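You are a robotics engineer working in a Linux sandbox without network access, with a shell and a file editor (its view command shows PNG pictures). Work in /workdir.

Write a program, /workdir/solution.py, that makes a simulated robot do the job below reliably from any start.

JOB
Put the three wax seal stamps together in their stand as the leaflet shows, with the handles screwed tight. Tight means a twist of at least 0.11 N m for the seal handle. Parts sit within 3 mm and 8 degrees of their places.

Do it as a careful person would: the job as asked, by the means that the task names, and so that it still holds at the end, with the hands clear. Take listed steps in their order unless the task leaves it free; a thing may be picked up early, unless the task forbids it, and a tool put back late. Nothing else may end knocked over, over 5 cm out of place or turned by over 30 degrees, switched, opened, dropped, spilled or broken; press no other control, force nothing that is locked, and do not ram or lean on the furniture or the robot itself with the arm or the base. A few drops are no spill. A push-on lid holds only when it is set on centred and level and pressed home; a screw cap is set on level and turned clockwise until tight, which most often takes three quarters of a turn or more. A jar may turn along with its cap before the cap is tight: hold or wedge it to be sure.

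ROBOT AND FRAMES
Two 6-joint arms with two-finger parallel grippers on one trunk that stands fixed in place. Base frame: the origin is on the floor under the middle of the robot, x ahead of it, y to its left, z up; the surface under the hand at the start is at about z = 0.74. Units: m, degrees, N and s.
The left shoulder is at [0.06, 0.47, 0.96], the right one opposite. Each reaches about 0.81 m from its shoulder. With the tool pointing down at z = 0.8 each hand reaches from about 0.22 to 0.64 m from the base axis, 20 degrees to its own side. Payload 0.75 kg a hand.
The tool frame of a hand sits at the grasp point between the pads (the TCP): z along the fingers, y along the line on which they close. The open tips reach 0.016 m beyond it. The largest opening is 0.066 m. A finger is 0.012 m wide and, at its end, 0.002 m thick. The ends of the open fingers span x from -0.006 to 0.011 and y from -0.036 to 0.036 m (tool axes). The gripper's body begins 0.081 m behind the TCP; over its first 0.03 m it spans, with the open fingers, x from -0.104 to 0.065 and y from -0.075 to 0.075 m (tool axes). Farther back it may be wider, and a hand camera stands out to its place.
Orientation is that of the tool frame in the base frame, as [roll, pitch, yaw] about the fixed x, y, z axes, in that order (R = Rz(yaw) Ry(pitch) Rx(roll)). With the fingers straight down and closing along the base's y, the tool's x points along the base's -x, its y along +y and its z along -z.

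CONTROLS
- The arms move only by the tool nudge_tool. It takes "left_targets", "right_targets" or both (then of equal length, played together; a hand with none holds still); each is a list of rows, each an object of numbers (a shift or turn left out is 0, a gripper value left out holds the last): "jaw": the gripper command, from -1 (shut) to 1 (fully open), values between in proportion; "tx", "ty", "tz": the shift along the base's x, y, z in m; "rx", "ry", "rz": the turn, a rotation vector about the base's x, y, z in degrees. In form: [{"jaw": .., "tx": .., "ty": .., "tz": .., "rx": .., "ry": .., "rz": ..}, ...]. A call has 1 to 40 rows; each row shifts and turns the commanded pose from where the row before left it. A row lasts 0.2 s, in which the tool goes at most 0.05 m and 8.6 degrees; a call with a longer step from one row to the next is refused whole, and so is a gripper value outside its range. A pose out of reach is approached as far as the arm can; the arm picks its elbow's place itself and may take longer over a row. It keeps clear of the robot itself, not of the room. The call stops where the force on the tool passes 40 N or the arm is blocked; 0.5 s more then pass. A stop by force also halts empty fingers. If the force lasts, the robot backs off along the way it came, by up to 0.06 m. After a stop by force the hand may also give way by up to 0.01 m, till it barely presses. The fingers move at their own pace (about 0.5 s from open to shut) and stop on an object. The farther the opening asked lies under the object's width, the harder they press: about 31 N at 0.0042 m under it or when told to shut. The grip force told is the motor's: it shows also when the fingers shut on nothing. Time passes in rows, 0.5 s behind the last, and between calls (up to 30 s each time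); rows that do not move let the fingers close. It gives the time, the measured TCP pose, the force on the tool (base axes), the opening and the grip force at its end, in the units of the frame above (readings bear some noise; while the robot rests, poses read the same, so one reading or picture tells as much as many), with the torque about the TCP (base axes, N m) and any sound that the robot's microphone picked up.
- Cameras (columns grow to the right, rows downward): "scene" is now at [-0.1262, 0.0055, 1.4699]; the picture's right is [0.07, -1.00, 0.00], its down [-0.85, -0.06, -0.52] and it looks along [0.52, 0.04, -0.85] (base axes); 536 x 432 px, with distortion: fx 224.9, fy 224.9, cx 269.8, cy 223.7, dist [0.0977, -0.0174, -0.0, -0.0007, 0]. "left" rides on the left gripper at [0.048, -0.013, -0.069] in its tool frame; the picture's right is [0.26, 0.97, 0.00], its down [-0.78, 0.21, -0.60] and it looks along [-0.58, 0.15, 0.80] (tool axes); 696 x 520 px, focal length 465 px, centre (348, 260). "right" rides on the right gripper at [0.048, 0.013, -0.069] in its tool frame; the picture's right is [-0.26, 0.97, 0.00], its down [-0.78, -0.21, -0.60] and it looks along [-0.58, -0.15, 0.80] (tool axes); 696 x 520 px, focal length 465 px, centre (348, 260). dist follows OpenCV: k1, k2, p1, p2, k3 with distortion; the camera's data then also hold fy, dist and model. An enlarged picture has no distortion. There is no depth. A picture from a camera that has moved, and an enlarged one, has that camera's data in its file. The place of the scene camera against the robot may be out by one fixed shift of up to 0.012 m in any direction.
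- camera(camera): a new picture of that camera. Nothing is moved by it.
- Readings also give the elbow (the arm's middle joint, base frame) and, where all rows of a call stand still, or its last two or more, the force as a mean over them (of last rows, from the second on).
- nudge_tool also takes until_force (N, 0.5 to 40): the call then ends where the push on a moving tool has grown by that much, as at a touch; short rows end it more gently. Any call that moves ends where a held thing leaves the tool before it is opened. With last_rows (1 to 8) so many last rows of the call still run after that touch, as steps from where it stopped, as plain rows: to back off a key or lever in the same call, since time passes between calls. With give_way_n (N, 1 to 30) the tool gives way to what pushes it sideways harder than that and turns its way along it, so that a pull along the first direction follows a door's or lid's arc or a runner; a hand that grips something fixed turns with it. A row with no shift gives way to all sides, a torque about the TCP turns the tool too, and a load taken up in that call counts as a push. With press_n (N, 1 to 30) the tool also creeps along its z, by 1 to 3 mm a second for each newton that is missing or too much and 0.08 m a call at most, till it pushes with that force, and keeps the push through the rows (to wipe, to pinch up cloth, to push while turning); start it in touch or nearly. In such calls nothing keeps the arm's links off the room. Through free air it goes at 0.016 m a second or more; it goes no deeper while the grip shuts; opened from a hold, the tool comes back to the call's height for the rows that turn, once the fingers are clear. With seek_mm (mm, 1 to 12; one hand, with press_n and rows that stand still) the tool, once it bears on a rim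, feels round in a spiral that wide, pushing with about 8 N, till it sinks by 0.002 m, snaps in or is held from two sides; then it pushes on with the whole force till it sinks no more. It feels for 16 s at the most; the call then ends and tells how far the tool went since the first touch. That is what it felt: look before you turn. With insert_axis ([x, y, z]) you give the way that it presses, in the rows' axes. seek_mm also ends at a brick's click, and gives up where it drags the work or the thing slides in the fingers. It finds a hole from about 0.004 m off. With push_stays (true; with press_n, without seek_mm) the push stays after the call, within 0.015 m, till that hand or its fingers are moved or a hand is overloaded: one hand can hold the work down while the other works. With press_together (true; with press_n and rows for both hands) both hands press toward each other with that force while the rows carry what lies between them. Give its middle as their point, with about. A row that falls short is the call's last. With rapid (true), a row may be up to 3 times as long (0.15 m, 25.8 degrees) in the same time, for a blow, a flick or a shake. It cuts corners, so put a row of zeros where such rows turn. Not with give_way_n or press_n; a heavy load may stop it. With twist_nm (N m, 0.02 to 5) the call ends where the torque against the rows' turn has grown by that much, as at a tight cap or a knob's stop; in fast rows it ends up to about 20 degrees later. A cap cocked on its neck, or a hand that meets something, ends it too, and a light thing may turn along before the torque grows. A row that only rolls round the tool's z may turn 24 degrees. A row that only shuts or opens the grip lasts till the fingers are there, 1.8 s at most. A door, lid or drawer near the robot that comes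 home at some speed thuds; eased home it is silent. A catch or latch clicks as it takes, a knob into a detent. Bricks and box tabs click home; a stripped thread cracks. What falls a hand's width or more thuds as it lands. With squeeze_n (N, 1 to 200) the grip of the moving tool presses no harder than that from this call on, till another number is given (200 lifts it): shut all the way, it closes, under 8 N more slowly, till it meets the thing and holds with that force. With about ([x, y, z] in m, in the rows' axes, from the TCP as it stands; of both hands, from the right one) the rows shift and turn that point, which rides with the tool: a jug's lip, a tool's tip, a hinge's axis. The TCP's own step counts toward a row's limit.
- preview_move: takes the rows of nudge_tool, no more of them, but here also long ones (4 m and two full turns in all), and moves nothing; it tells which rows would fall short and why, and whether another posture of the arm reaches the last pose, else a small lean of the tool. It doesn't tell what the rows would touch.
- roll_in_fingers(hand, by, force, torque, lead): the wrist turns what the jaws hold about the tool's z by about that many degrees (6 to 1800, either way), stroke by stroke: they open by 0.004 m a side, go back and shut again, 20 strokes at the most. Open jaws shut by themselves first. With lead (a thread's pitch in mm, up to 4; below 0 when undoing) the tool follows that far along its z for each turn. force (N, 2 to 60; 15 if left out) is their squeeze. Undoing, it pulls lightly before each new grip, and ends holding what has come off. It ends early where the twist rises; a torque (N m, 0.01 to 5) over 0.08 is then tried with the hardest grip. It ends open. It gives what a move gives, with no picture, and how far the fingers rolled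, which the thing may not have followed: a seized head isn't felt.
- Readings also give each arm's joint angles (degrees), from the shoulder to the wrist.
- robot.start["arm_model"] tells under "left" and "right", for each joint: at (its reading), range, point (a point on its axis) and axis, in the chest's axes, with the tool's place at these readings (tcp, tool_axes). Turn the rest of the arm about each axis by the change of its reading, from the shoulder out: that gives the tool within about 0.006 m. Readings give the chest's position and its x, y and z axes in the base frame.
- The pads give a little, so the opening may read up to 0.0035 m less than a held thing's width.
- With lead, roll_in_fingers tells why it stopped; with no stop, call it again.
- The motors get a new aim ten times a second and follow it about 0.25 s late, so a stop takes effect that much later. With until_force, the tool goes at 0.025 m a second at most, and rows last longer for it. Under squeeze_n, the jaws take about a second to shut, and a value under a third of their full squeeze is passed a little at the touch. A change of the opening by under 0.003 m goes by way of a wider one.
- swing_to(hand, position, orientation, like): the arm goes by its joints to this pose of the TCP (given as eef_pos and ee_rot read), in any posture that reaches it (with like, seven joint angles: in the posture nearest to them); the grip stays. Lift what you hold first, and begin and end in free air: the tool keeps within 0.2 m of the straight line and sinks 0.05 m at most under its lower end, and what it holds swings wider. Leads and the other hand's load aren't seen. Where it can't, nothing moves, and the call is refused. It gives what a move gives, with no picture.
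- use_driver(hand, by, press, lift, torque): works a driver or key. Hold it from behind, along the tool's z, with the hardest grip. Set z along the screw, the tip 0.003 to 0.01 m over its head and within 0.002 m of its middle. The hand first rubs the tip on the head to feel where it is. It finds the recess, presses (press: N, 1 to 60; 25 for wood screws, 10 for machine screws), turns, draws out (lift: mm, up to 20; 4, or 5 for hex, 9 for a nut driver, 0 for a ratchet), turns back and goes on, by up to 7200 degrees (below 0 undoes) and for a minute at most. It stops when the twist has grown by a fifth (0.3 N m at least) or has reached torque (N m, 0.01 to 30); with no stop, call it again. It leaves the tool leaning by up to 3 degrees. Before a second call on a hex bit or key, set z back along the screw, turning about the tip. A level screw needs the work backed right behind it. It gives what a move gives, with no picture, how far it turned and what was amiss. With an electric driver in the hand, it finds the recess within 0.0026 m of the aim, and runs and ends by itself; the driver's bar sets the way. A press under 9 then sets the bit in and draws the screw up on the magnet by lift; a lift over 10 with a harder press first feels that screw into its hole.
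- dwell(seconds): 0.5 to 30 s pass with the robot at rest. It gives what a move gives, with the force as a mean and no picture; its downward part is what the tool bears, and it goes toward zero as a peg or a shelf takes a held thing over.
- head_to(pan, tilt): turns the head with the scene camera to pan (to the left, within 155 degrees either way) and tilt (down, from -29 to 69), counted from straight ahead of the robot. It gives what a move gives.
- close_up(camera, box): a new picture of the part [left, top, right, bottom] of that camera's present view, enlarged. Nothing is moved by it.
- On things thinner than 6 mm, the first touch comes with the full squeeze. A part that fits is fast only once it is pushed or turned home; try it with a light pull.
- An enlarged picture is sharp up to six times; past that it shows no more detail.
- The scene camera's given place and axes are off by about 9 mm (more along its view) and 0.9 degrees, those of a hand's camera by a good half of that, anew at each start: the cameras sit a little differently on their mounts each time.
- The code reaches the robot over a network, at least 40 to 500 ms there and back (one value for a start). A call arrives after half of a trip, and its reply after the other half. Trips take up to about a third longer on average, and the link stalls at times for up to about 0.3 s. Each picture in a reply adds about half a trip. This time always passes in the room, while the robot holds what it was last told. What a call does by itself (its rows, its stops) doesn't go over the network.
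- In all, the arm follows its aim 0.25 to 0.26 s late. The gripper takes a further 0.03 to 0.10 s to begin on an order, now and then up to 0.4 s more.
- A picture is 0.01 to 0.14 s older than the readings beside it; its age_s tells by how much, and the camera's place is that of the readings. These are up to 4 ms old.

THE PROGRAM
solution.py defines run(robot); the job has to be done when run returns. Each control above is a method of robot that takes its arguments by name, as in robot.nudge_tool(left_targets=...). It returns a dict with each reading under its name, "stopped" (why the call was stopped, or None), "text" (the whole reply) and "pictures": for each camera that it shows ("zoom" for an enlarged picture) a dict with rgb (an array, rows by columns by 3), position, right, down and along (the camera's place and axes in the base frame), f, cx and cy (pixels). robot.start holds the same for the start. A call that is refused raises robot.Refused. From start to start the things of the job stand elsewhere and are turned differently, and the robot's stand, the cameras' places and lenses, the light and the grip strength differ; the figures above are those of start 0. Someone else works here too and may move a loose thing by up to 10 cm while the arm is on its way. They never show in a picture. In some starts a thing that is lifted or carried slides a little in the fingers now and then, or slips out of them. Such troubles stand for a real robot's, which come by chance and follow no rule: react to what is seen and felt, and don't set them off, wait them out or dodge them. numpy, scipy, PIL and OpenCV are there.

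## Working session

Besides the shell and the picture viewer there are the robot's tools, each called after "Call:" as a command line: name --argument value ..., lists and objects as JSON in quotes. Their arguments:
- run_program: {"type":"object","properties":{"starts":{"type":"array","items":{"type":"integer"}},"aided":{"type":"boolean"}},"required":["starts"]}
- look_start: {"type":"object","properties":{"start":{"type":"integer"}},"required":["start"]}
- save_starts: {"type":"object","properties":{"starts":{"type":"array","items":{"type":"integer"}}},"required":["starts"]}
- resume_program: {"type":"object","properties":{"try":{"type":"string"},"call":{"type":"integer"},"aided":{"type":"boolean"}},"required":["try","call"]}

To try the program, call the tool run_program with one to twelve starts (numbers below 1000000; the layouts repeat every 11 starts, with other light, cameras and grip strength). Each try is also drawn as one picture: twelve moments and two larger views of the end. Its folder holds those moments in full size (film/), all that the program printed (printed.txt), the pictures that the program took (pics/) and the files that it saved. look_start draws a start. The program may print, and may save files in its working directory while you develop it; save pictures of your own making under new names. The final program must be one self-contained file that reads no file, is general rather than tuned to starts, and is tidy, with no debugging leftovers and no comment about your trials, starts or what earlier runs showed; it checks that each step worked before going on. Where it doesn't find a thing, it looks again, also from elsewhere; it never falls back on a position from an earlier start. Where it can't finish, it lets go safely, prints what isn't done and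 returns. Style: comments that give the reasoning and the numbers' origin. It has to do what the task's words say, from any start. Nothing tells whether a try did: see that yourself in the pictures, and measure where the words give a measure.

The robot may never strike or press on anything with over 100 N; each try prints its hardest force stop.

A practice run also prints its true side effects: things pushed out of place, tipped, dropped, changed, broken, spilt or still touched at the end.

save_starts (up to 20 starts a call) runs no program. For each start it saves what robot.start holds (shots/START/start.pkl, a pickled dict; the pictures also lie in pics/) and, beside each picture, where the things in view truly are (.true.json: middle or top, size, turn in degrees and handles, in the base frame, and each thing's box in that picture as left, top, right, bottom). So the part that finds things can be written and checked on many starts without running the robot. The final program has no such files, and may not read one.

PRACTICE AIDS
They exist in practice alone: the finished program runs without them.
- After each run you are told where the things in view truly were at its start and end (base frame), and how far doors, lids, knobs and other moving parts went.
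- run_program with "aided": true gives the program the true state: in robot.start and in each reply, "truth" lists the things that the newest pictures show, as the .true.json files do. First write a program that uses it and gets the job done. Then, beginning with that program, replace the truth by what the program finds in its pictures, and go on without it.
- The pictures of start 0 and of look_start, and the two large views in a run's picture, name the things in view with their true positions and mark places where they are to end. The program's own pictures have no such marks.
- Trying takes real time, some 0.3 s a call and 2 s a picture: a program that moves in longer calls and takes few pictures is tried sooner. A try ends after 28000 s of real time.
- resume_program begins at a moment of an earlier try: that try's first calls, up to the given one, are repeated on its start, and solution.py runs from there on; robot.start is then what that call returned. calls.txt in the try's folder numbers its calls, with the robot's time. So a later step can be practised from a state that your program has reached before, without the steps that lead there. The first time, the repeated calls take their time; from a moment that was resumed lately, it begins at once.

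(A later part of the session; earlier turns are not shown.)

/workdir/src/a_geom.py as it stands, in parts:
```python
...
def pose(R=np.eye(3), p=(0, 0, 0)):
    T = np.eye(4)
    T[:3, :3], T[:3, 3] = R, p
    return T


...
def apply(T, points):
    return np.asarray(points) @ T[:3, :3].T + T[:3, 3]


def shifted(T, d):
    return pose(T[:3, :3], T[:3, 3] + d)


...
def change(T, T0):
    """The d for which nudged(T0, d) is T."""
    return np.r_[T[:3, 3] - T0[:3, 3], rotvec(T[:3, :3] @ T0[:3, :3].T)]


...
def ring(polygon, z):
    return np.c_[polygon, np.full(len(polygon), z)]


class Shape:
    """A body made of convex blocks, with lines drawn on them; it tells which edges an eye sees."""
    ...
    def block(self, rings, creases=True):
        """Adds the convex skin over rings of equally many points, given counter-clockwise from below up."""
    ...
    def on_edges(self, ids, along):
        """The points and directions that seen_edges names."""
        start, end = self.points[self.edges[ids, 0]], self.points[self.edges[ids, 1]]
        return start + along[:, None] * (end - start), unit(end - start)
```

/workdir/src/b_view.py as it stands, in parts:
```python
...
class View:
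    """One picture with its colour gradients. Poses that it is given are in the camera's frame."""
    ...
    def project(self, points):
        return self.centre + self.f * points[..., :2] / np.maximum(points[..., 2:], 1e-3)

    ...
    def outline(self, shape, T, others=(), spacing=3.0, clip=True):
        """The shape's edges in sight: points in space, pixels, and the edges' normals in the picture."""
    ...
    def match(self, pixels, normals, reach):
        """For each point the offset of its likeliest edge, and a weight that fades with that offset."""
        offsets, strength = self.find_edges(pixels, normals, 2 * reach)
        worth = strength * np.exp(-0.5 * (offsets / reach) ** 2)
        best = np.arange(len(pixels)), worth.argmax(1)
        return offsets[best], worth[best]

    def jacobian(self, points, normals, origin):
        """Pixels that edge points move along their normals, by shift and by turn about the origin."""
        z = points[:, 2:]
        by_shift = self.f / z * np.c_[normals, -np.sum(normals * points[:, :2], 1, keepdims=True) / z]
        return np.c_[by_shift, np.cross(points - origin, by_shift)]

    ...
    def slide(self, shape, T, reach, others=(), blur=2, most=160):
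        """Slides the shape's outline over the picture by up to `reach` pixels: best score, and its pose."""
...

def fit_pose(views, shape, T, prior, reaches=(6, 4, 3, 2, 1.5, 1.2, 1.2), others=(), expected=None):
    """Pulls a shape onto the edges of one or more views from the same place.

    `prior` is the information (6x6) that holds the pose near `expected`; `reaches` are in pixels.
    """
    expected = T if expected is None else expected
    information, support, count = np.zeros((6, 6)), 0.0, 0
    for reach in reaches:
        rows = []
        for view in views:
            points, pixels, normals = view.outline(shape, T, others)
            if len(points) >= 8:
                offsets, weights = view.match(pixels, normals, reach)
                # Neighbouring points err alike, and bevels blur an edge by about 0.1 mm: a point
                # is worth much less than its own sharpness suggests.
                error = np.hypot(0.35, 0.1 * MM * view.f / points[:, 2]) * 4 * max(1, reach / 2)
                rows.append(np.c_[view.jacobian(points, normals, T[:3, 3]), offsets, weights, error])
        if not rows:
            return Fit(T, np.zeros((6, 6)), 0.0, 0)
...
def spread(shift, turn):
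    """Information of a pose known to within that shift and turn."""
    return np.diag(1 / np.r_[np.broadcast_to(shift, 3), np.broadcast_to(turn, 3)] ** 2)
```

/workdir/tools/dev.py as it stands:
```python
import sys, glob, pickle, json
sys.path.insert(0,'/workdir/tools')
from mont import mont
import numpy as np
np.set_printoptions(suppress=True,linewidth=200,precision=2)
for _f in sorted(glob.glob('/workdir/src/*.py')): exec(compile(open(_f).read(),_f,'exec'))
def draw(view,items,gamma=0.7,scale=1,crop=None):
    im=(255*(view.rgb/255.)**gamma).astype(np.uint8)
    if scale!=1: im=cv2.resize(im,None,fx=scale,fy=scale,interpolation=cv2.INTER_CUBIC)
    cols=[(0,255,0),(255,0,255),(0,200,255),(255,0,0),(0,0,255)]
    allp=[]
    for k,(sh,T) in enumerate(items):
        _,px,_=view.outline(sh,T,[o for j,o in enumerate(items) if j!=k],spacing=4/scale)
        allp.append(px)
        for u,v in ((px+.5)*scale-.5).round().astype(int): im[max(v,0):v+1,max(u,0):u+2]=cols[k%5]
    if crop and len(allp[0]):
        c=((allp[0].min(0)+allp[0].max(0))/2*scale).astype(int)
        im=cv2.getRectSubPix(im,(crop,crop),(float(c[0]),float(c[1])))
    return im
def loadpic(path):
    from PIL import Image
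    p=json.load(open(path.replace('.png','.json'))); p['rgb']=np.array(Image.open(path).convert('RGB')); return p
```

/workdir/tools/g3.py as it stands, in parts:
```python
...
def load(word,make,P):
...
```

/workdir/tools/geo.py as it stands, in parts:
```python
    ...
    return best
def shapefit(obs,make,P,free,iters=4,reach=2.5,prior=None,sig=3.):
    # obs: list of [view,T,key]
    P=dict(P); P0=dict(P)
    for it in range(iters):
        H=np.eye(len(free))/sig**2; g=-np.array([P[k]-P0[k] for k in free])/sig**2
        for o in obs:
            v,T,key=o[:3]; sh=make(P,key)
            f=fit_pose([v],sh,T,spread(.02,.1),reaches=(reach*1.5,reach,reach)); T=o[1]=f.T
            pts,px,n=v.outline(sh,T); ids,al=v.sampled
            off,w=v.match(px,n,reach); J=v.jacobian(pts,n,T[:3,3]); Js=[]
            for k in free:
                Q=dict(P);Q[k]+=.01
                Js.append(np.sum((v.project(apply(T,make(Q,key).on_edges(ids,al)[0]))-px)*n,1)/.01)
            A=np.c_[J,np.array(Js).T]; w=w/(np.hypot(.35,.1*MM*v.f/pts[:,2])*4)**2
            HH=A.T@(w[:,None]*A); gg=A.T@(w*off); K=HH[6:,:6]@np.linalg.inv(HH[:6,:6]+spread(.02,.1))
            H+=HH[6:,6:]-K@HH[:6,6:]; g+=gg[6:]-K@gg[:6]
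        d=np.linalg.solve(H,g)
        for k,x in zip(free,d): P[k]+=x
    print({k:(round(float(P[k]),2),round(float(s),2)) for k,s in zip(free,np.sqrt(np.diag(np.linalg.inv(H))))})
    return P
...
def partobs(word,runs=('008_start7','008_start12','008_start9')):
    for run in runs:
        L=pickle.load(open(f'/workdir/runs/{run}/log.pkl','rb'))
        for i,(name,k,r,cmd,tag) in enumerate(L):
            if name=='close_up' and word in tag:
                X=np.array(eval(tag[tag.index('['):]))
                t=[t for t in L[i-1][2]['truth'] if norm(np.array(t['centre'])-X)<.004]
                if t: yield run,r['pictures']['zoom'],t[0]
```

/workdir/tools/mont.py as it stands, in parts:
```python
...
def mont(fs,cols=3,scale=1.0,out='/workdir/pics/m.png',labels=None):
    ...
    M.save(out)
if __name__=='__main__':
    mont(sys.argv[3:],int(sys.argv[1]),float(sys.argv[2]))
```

View /workdir/pics/m.png

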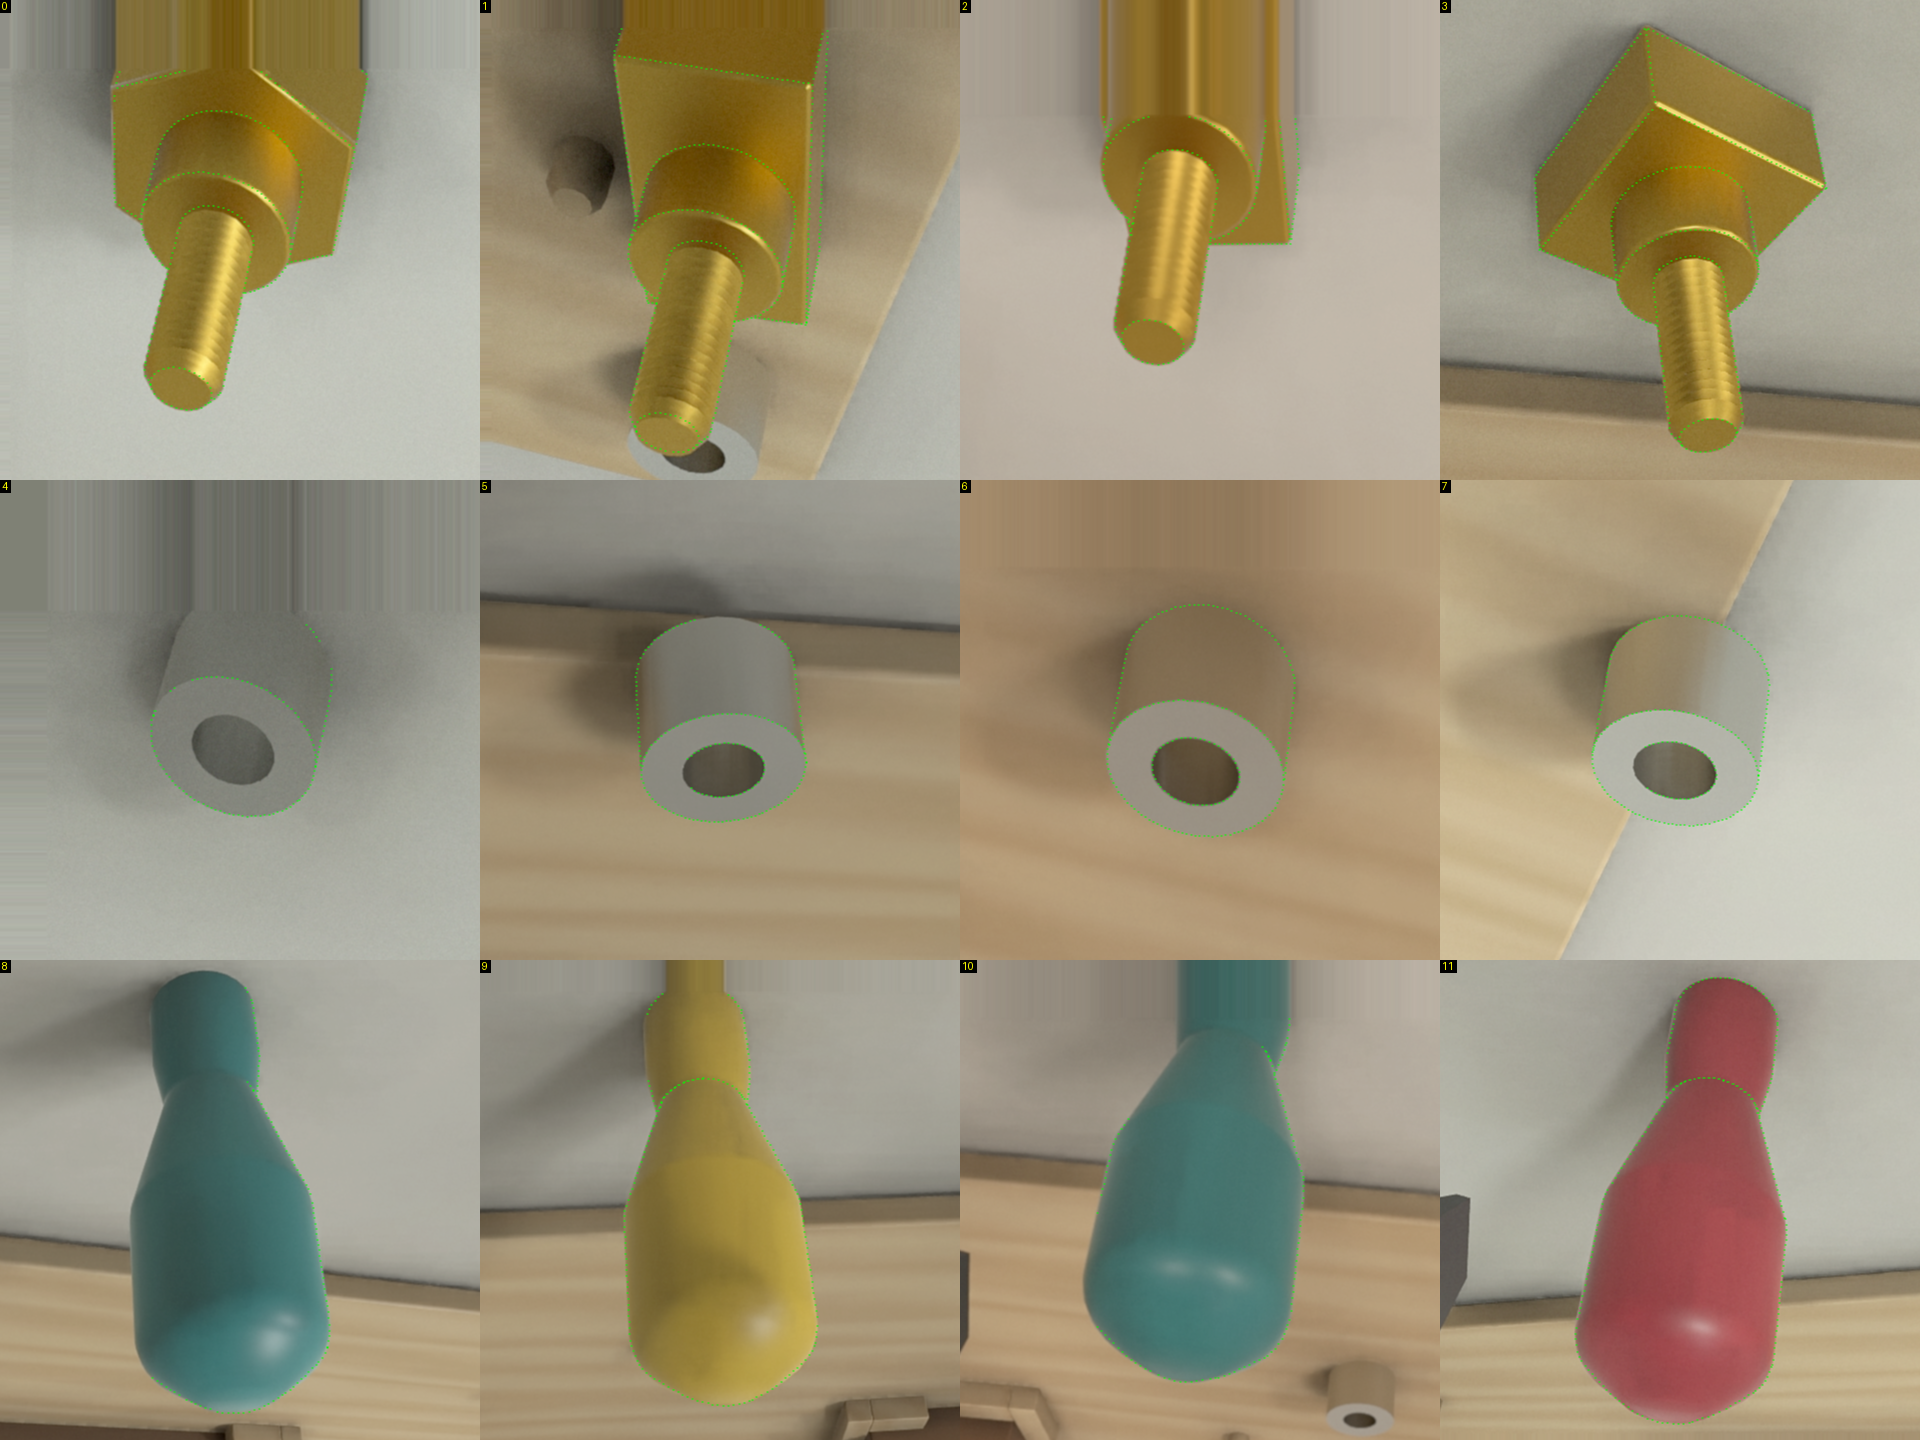

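```bash
cd /workdir
python3 - <<'E'
s=open('/workdir/src/b_view.py').read()
s=s.replace('''def fit_pose(views, shape, T, prior, reaches=(6, 4, 3, 2, 1.5, 1.2, 1.2), others=(), expected=None):
    """Pulls a shape onto the edges of one or more views from the same place.
''','''def fit_pose(sights, T, prior, reaches=(6, 4, 3, 2, 1.5, 1.2, 1.2), others=(), expected=None):
    """Pulls shapes that share one pose onto the edges of views from one place; `sights` pairs them.
''').replace("for view in views:\n            points","for view, shape in sights:\n            points")
open('/workdir/src/b_view.py','w').write(s)
s=open('/workdir/tools/geo.py').read()
a=s.index('def shapefit'); b=s.index('PD=dict')
s=s[:a]+'''def shapefit(obs,make,P,free,iters=4,reach=2.5,prior=spread(.02,.1),sig=3.):
    # obs: list of [views,T,keys,(expected)]
    P=dict(P); P0=dict(P)
    for it in range(iters):
        H=np.eye(len(free))/sig**2; g=-np.array([P[k]-P0[k] for k in free])/sig**2
        cache={}
        def mk(k,key):
            if (k,key) not in cache:
                Q=dict(P)
                if k: Q[k]+=.01
                cache[k,key]=make(Q,key)
            return cache[k,key]
        for o in obs:
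            vs,T,keys=o[:3]; E=o[3] if len(o)>3 else T
            if not isinstance(vs,list): vs=[vs];keys=[keys]
            f=fit_pose([(v,mk(None,key)) for v,key in zip(vs,keys)],T,prior,reaches=(reach*1.5,reach,reach),expected=E); T=o[1]=f.T
            HH=0;gg=0
            for v,key in zip(vs,keys):
                pts,px,n=v.outline(mk(None,key),T); ids,al=v.sampled
                if len(pts)<8: continue
                off,w=v.match(px,n,reach); J=v.jacobian(pts,n,T[:3,3])
                Js=[np.sum((v.project(apply(T,mk(k,key).on_edges(ids,al)[0]))-px)*n,1)/.01 for k in free]
                A=np.c_[J,np.array(Js).T]; w=w/(np.hypot(.35,.1*MM*v.f/pts[:,2])*4)**2
                HH=HH+A.T@(w[:,None]*A); gg=gg+A.T@(w*off)
            if np.isscalar(HH): continue
            K=HH[6:,:6]@np.linalg.inv(HH[:6,:6]+prior)
            H+=HH[6:,6:]-K@HH[:6,6:]; g+=gg[6:]-K@(gg[:6]-prior@change(T,E))
        d=np.linalg.solve(H,g)
        for k,x in zip(free,d): P[k]+=x
    print({k:(round(float(P[k]),2),round(float(s),2)) for k,s in zip(free,np.sqrt(np.diag(np.linalg.inv(H))))})
    return P
def toolpose(r,h): return pose(Rotation.from_euler('xyz',r[h+'_ee_rot'],degrees=True).as_matrix(),r[h+'_eef_pos'])
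'''+s[b:]
open('/workdir/tools/geo.py','w').write(s)
E
cd tools; cat > g4.py <<'E'
from geo import *
PF=dict(zt=16,xa=-6,xb=6,y0=0,t=1.2,xc=-12,xd=22,y1=1.5,T=16,xe=22,xf=-12)
def fingers(P,w):
    s=Shape()
    for sg in (1,-1):
        rs=[]
        for z,q in ((-25,[(P['xd'],P['y1']),(P['xe'],P['T']),(P['xf'],P['T']),(P['xc'],P['y1'])]),(P['zt'],[(P['xb'],P['y0']),(P['xb'],P['y0']+P['t']),(P['xa'],P['y0']+P['t']),(P['xa'],P['y0'])])):
            q=np.array(q)*MM; q[:,1]=sg*(q[:,1]+w/2); rs.append(ring(q[::sg],z*MM))
        s.block(rs)
    keep=~(np.abs(s.points[s.edges[:,:2],2]+.025)<1e-6).all(1)
    s.edges,s.crease,s.owner,s.mouth=s.edges[keep],s.crease[keep],s.owner[keep],s.mouth[keep]
    return s
if __name__=='__main__':
    obs=[]
    for run in ('005_start0','005_start6','006_start7','006_start17'):
        L=pickle.load(open(f'/workdir/runs/{run}/log.pkl','rb'))
        for h in ('left','right'):
            rs=[(r,L[i-1][2]) for i,(n,k,r,c,t) in enumerate(L) if t=='fingers' and n=='camera' and k['camera']==h]
            vs=[View(r['pictures'][h]) for r,_ in rs]; E=inv(vs[0].told)@toolpose(rs[0][1],h)
            obs.append([vs,E,[q[h+'_gripper_width'] for _,q in rs],E])
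    print(obs[0][2], inv(obs[0][3]).round(4).tolist())
    for s in (1,2,3,4,5,8,9,10,11,12,13,14,15,16,18,19):
        st=pickle.load(open(f'/workdir/shots/{s}/start.pkl','rb'))
        for h in ('left','right'):
            v=View(st['pictures'][h]); E=inv(v.told)@toolpose(st,h); obs.append([[v],E,[st[h+'_gripper_width']],E])
    prior=spread(.003,.5*DEG)
    for o in obs:
        v=o[0][0]; sh=fingers(PF,o[2][0]); best=(0,None)
        for sc in (-.008,-.004,0,.004,.008):
            best=max(best,v.slide(sh,shifted(o[3],[0,0,sc]),70,blur=6),key=lambda x:x[0])
        o[1]=pose(o[3][:3,:3],best[1][:3,3]); v._maps={}
    P=PF
    for reach in (16,8,4,2): P=shapefit(obs,fingers,P,[k for k in P],3,reach,prior,sig=5)
    d=np.array([change(inv(o[1]),inv(o[3])) for o in obs]); print('mount mean',d.mean(0)*[1e3,1e3,1e3,57,57,57],'sd',d.std(0)*[1e3,1e3,1e3,57,57,57])
    mont([draw(v,[(fingers(P,w),obs[k][1])],.45) for k in (4,1) for v,w in list(zip(obs[k][0],obs[k][2]))[1:]],3,.9)
E
time python3 g4.py
```

```text
[0.066, 0.043, 0.02, 0.0] [[0.2585, -0.7744, -0.5774, 0.048], [0.966, 0.2079, 0.1537, -0.0136], [0.001, -0.5975, 0.8019, -0.0697], [0.0, 0.0, 0.0, 1.0]]
{'zt': (18.33, 0.47), 'xa': (-2.32, 0.47), 'xb': (8.15, 0.47), 'y0': (0.41, 0.02), 't': (-0.13, 0.02), 'xc': (-16.62, 0.49), 'xd': (21.62, 0.49), 'y1': (3.98, 0.05), 'T': (19.16, 0.24), 'xe': (16.09, 0.48), 'xf': (-12.0, 5.0)}
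{'zt': (18.29, 0.48), 'xa': (-2.21, 0.47), 'xb': (8.12, 0.47), 'y0': (0.31, 0.02), 't': (-0.01, 0.02), 'xc': (-16.2, 0.49), 'xd': (21.65, 0.49), 'y1': (3.75, 0.05), 'T': (18.82, 0.24), 'xe': (16.29, 0.48), 'xf': (-12.0, 5.0)}
{'zt': (17.67, 0.48), 'xa': (-1.93, 0.47), 'xb': (8.41, 0.47), 'y0': (0.1, 0.02), 't': (-0.01, 0.02), 'xc': (-15.97, 0.5), 'xd': (21.58, 0.49), 'y1': (3.66, 0.05), 'T': (18.76, 0.25), 'xe': (16.51, 0.48), 'xf': (-12.0, 5.0)}
{'zt': (17.48, 0.48), 'xa': (-1.86, 0.47), 'xb': (8.45, 0.47), 'y0': (0.04, 0.02), 't': (0.02, 0.02), 'xc': (-16.3, 0.5), 'xd': (21.59, 0.49), 'y1': (3.83, 0.06), 'T': (18.87, 0.25), 'xe': (16.75, 0.48), 'xf': (-12.0, 5.0)}
mount mean [-0.15  0.46 -0.02  0.03  0.05  0.01] sd [4.15 3.22 5.27 0.33 0.34 0.47]
real	0m11.999s
user	0m11.451s
sys	0m0.724s
```

View /workdir/pics/m.png

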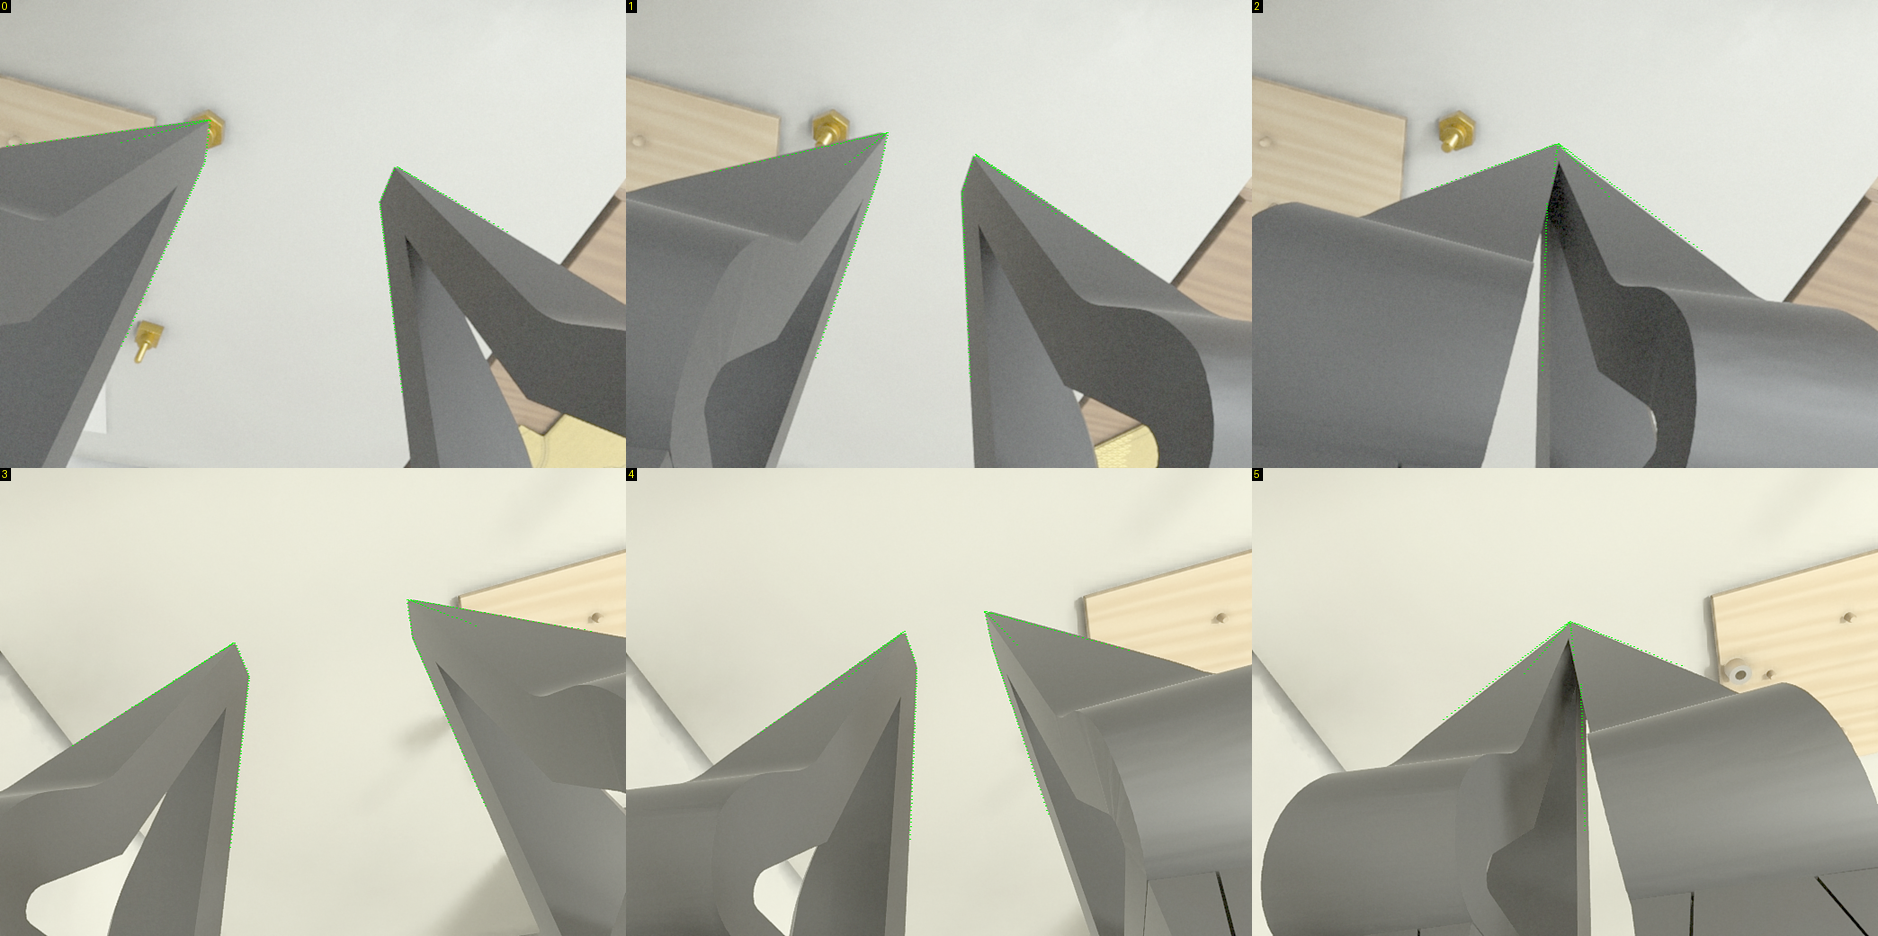

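```bash
cd /workdir/tools; python3 - <<'E'
s=open('g4.py').read()
s=s.replace("PF=dict(zt=16,xa=-6,xb=6,y0=0,t=1.2,xc=-12,xd=22,y1=1.5,T=16,xe=22,xf=-12)","PF=dict(zt=17,xa=-2.5,xb=8,y0=-0.3,t=0.7,xc=-16,xd=16,y1=2.5,T=18.5)")
s=s.replace("P['xe']","P['xd']").replace("P['xf']","P['xc']").replace("k['camera']==h]","k['camera']==h][:3]")
s=s.replace("    mont([draw(v","    print((d*[1e3,1e3,1e3,57,57,57]).round(1)[:24].T)\n    mont([draw(v").replace("list(zip(obs[k][0],obs[k][2]))[1:]],3,.9)","list(zip(obs[k][0],obs[k][2]))],3,.9)").replace("spread(.003,","spread(.004,")
open('g4.py','w').write(s)
E
time python3 g4.py
```

```text
[0.066, 0.043, 0.02] [[0.2585, -0.7744, -0.5774, 0.048], [0.966, 0.2079, 0.1537, -0.0136], [0.001, -0.5975, 0.8019, -0.0697], [0.0, 0.0, 0.0, 1.0]]
{'zt': (16.7, 0.63), 'xa': (-1.94, 0.62), 'xb': (9.08, 0.61), 'y0': (0.09, 0.02), 't': (-0.2, 0.02), 'xc': (-16.34, 0.65), 'xd': (16.77, 0.63), 'y1': (3.94, 0.07), 'T': (18.81, 0.3)}
{'zt': (16.84, 0.63), 'xa': (-1.7, 0.62), 'xb': (8.81, 0.61), 'y0': (0.01, 0.02), 't': (0.0, 0.02), 'xc': (-16.55, 0.66), 'xd': (16.28, 0.63), 'y1': (4.04, 0.07), 'T': (20.76, 0.32)}
{'zt': (16.81, 0.63), 'xa': (-1.71, 0.62), 'xb': (8.36, 0.61), 'y0': (-0.01, 0.03), 't': (1.41, 0.06), 'xc': (-16.63, 0.66), 'xd': (16.38, 0.63), 'y1': (4.07, 0.07), 'T': (20.46, 0.3)}
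{'zt': (16.81, 0.63), 'xa': (-1.71, 0.62), 'xb': (8.29, 0.61), 'y0': (-0.01, 0.03), 't': (1.58, 0.06), 'xc': (-16.61, 0.66), 'xd': (16.4, 0.63), 'y1': (4.06, 0.07), 'T': (20.41, 0.3)}
mount mean [-0.07  0.3  -0.04  0.05  0.05 -0.06] sd [4.43 3.11 5.28 0.32 0.25 0.31]
[[  0.4   4.8  -0.2   3.1   0.2   1.9  -1.9   3.3  -9.1   5.    8.1  -2.3  -3.6  -4.4  -6.5  -0.6   3.1   2.5  -9.1   0.6   6.8  -0.9  -6.6   4.1]
 [  0.8  -1.7  -4.4  -1.4   2.9   0.1   2.9   3.5  -1.1   3.7  -1.2   0.8  -5.2   4.3   6.4  -2.3  -0.6  -0.5  -4.    4.2   0.5   1.9  -1.6   1.3]
 [  5.2  -6.4  -8.3   1.8  -0.7   0.2   4.1  -1.7   8.9 -13.1  -8.3   3.9  -2.8   0.3  11.7  -7.6   1.5   2.3  -2.7   3.9   1.8  -1.8  10.1  -3.1]
 [ -0.5  -0.    0.2   0.1  -0.1   0.4   0.   -0.2  -0.5   0.3   0.1   0.4   0.1  -0.3   0.2  -0.3   0.3   0.3   0.1   0.4  -0.3  -0.5   0.4  -0.2]
 [  0.1   0.2   0.3   0.1   0.2   0.2   0.8   0.2  -0.2  -0.1  -0.    0.2   0.2  -0.1   0.4   0.2   0.1   0.5  -0.2  -0.3  -0.3   0.   -0.3  -0. ]
 [  0.5   0.2   0.5  -0.3   0.1  -0.3  -0.   -0.5   0.   -0.1  -0.3   0.2   0.    0.1  -0.6  -0.2   0.1   0.3  -0.4  -0.7  -0.1   0.3  -0.4  -0. ]]
real	0m12.347s
user	0m11.878s
sys	0m0.663s
```

View /workdir/pics/m.png

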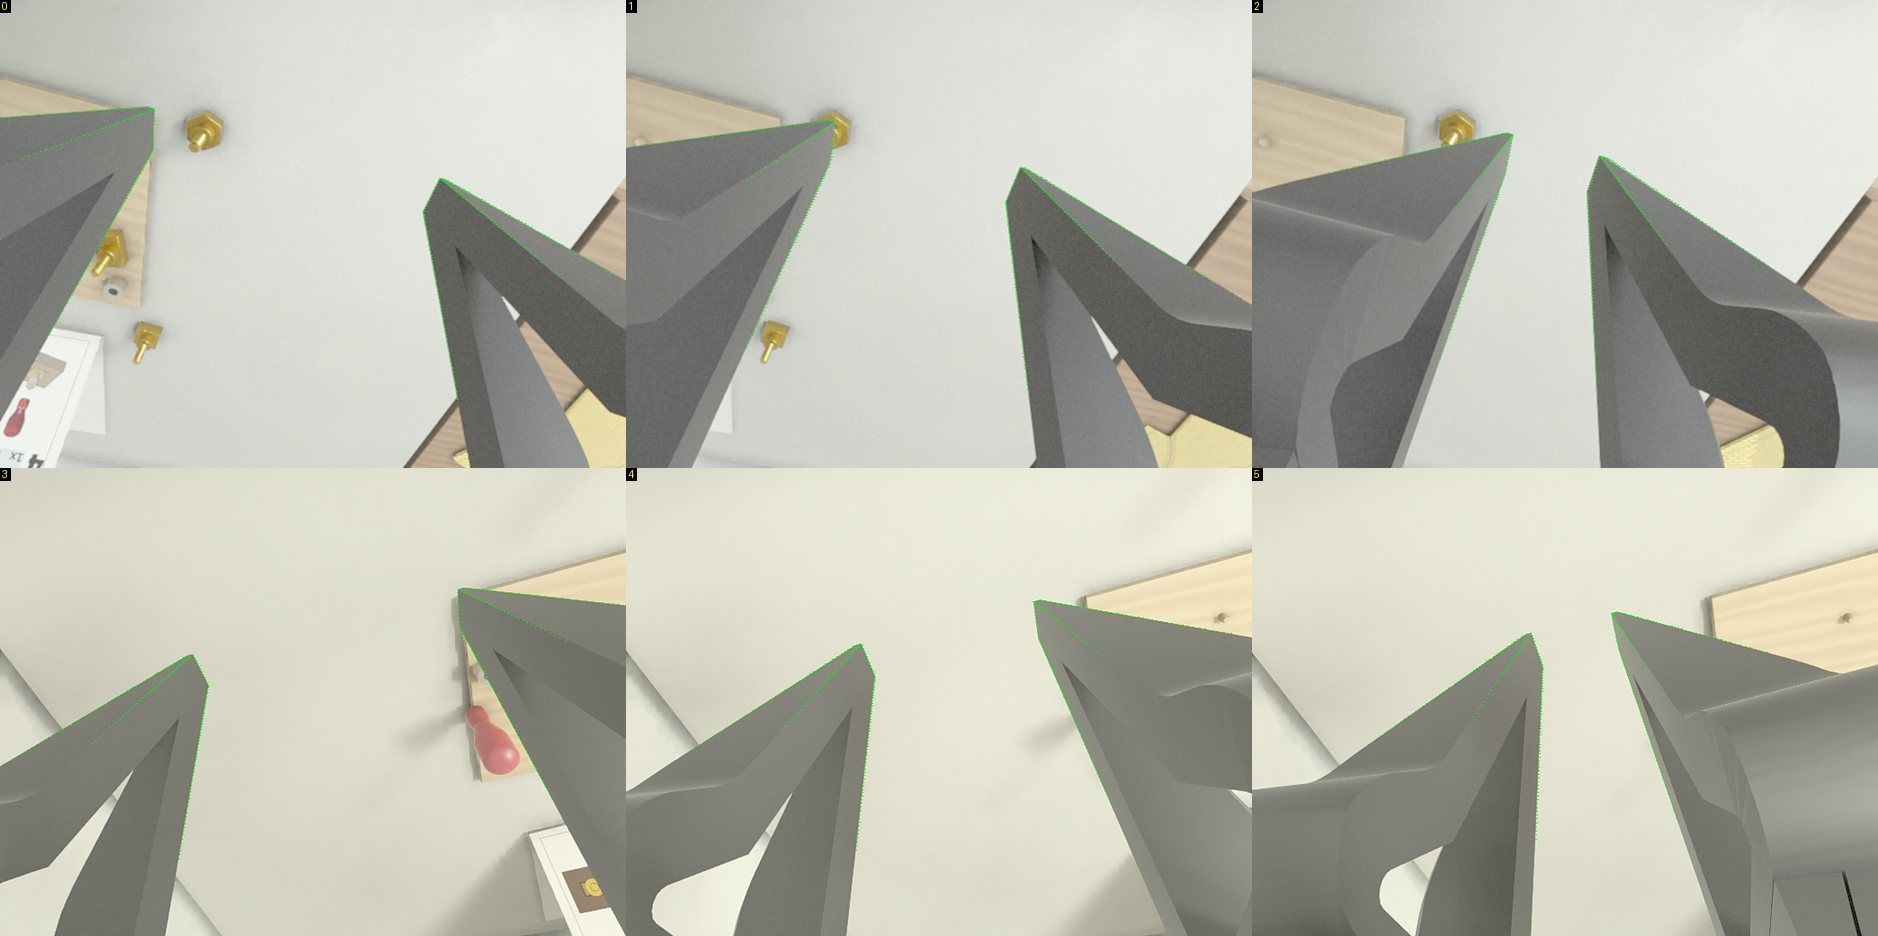

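```bash
cd /workdir; ls; wc -l src/* tools/* exp/*
```

```text
exp
pics
runs
shots
solution.py
src
start0
tools
  197 src/a_geom.py
  176 src/b_view.py
   14 tools/an1.py
   26 tools/an2.py
   22 tools/dev.py
   15 tools/g1.py
   15 tools/g2.py
   17 tools/g3.py
   36 tools/g4.py
   85 tools/geo.py
   15 tools/mont.py
   60 exp/base.py
   47 exp/e3.py
   35 exp/e3b.py
   31 exp/e4.py
  791 total
```

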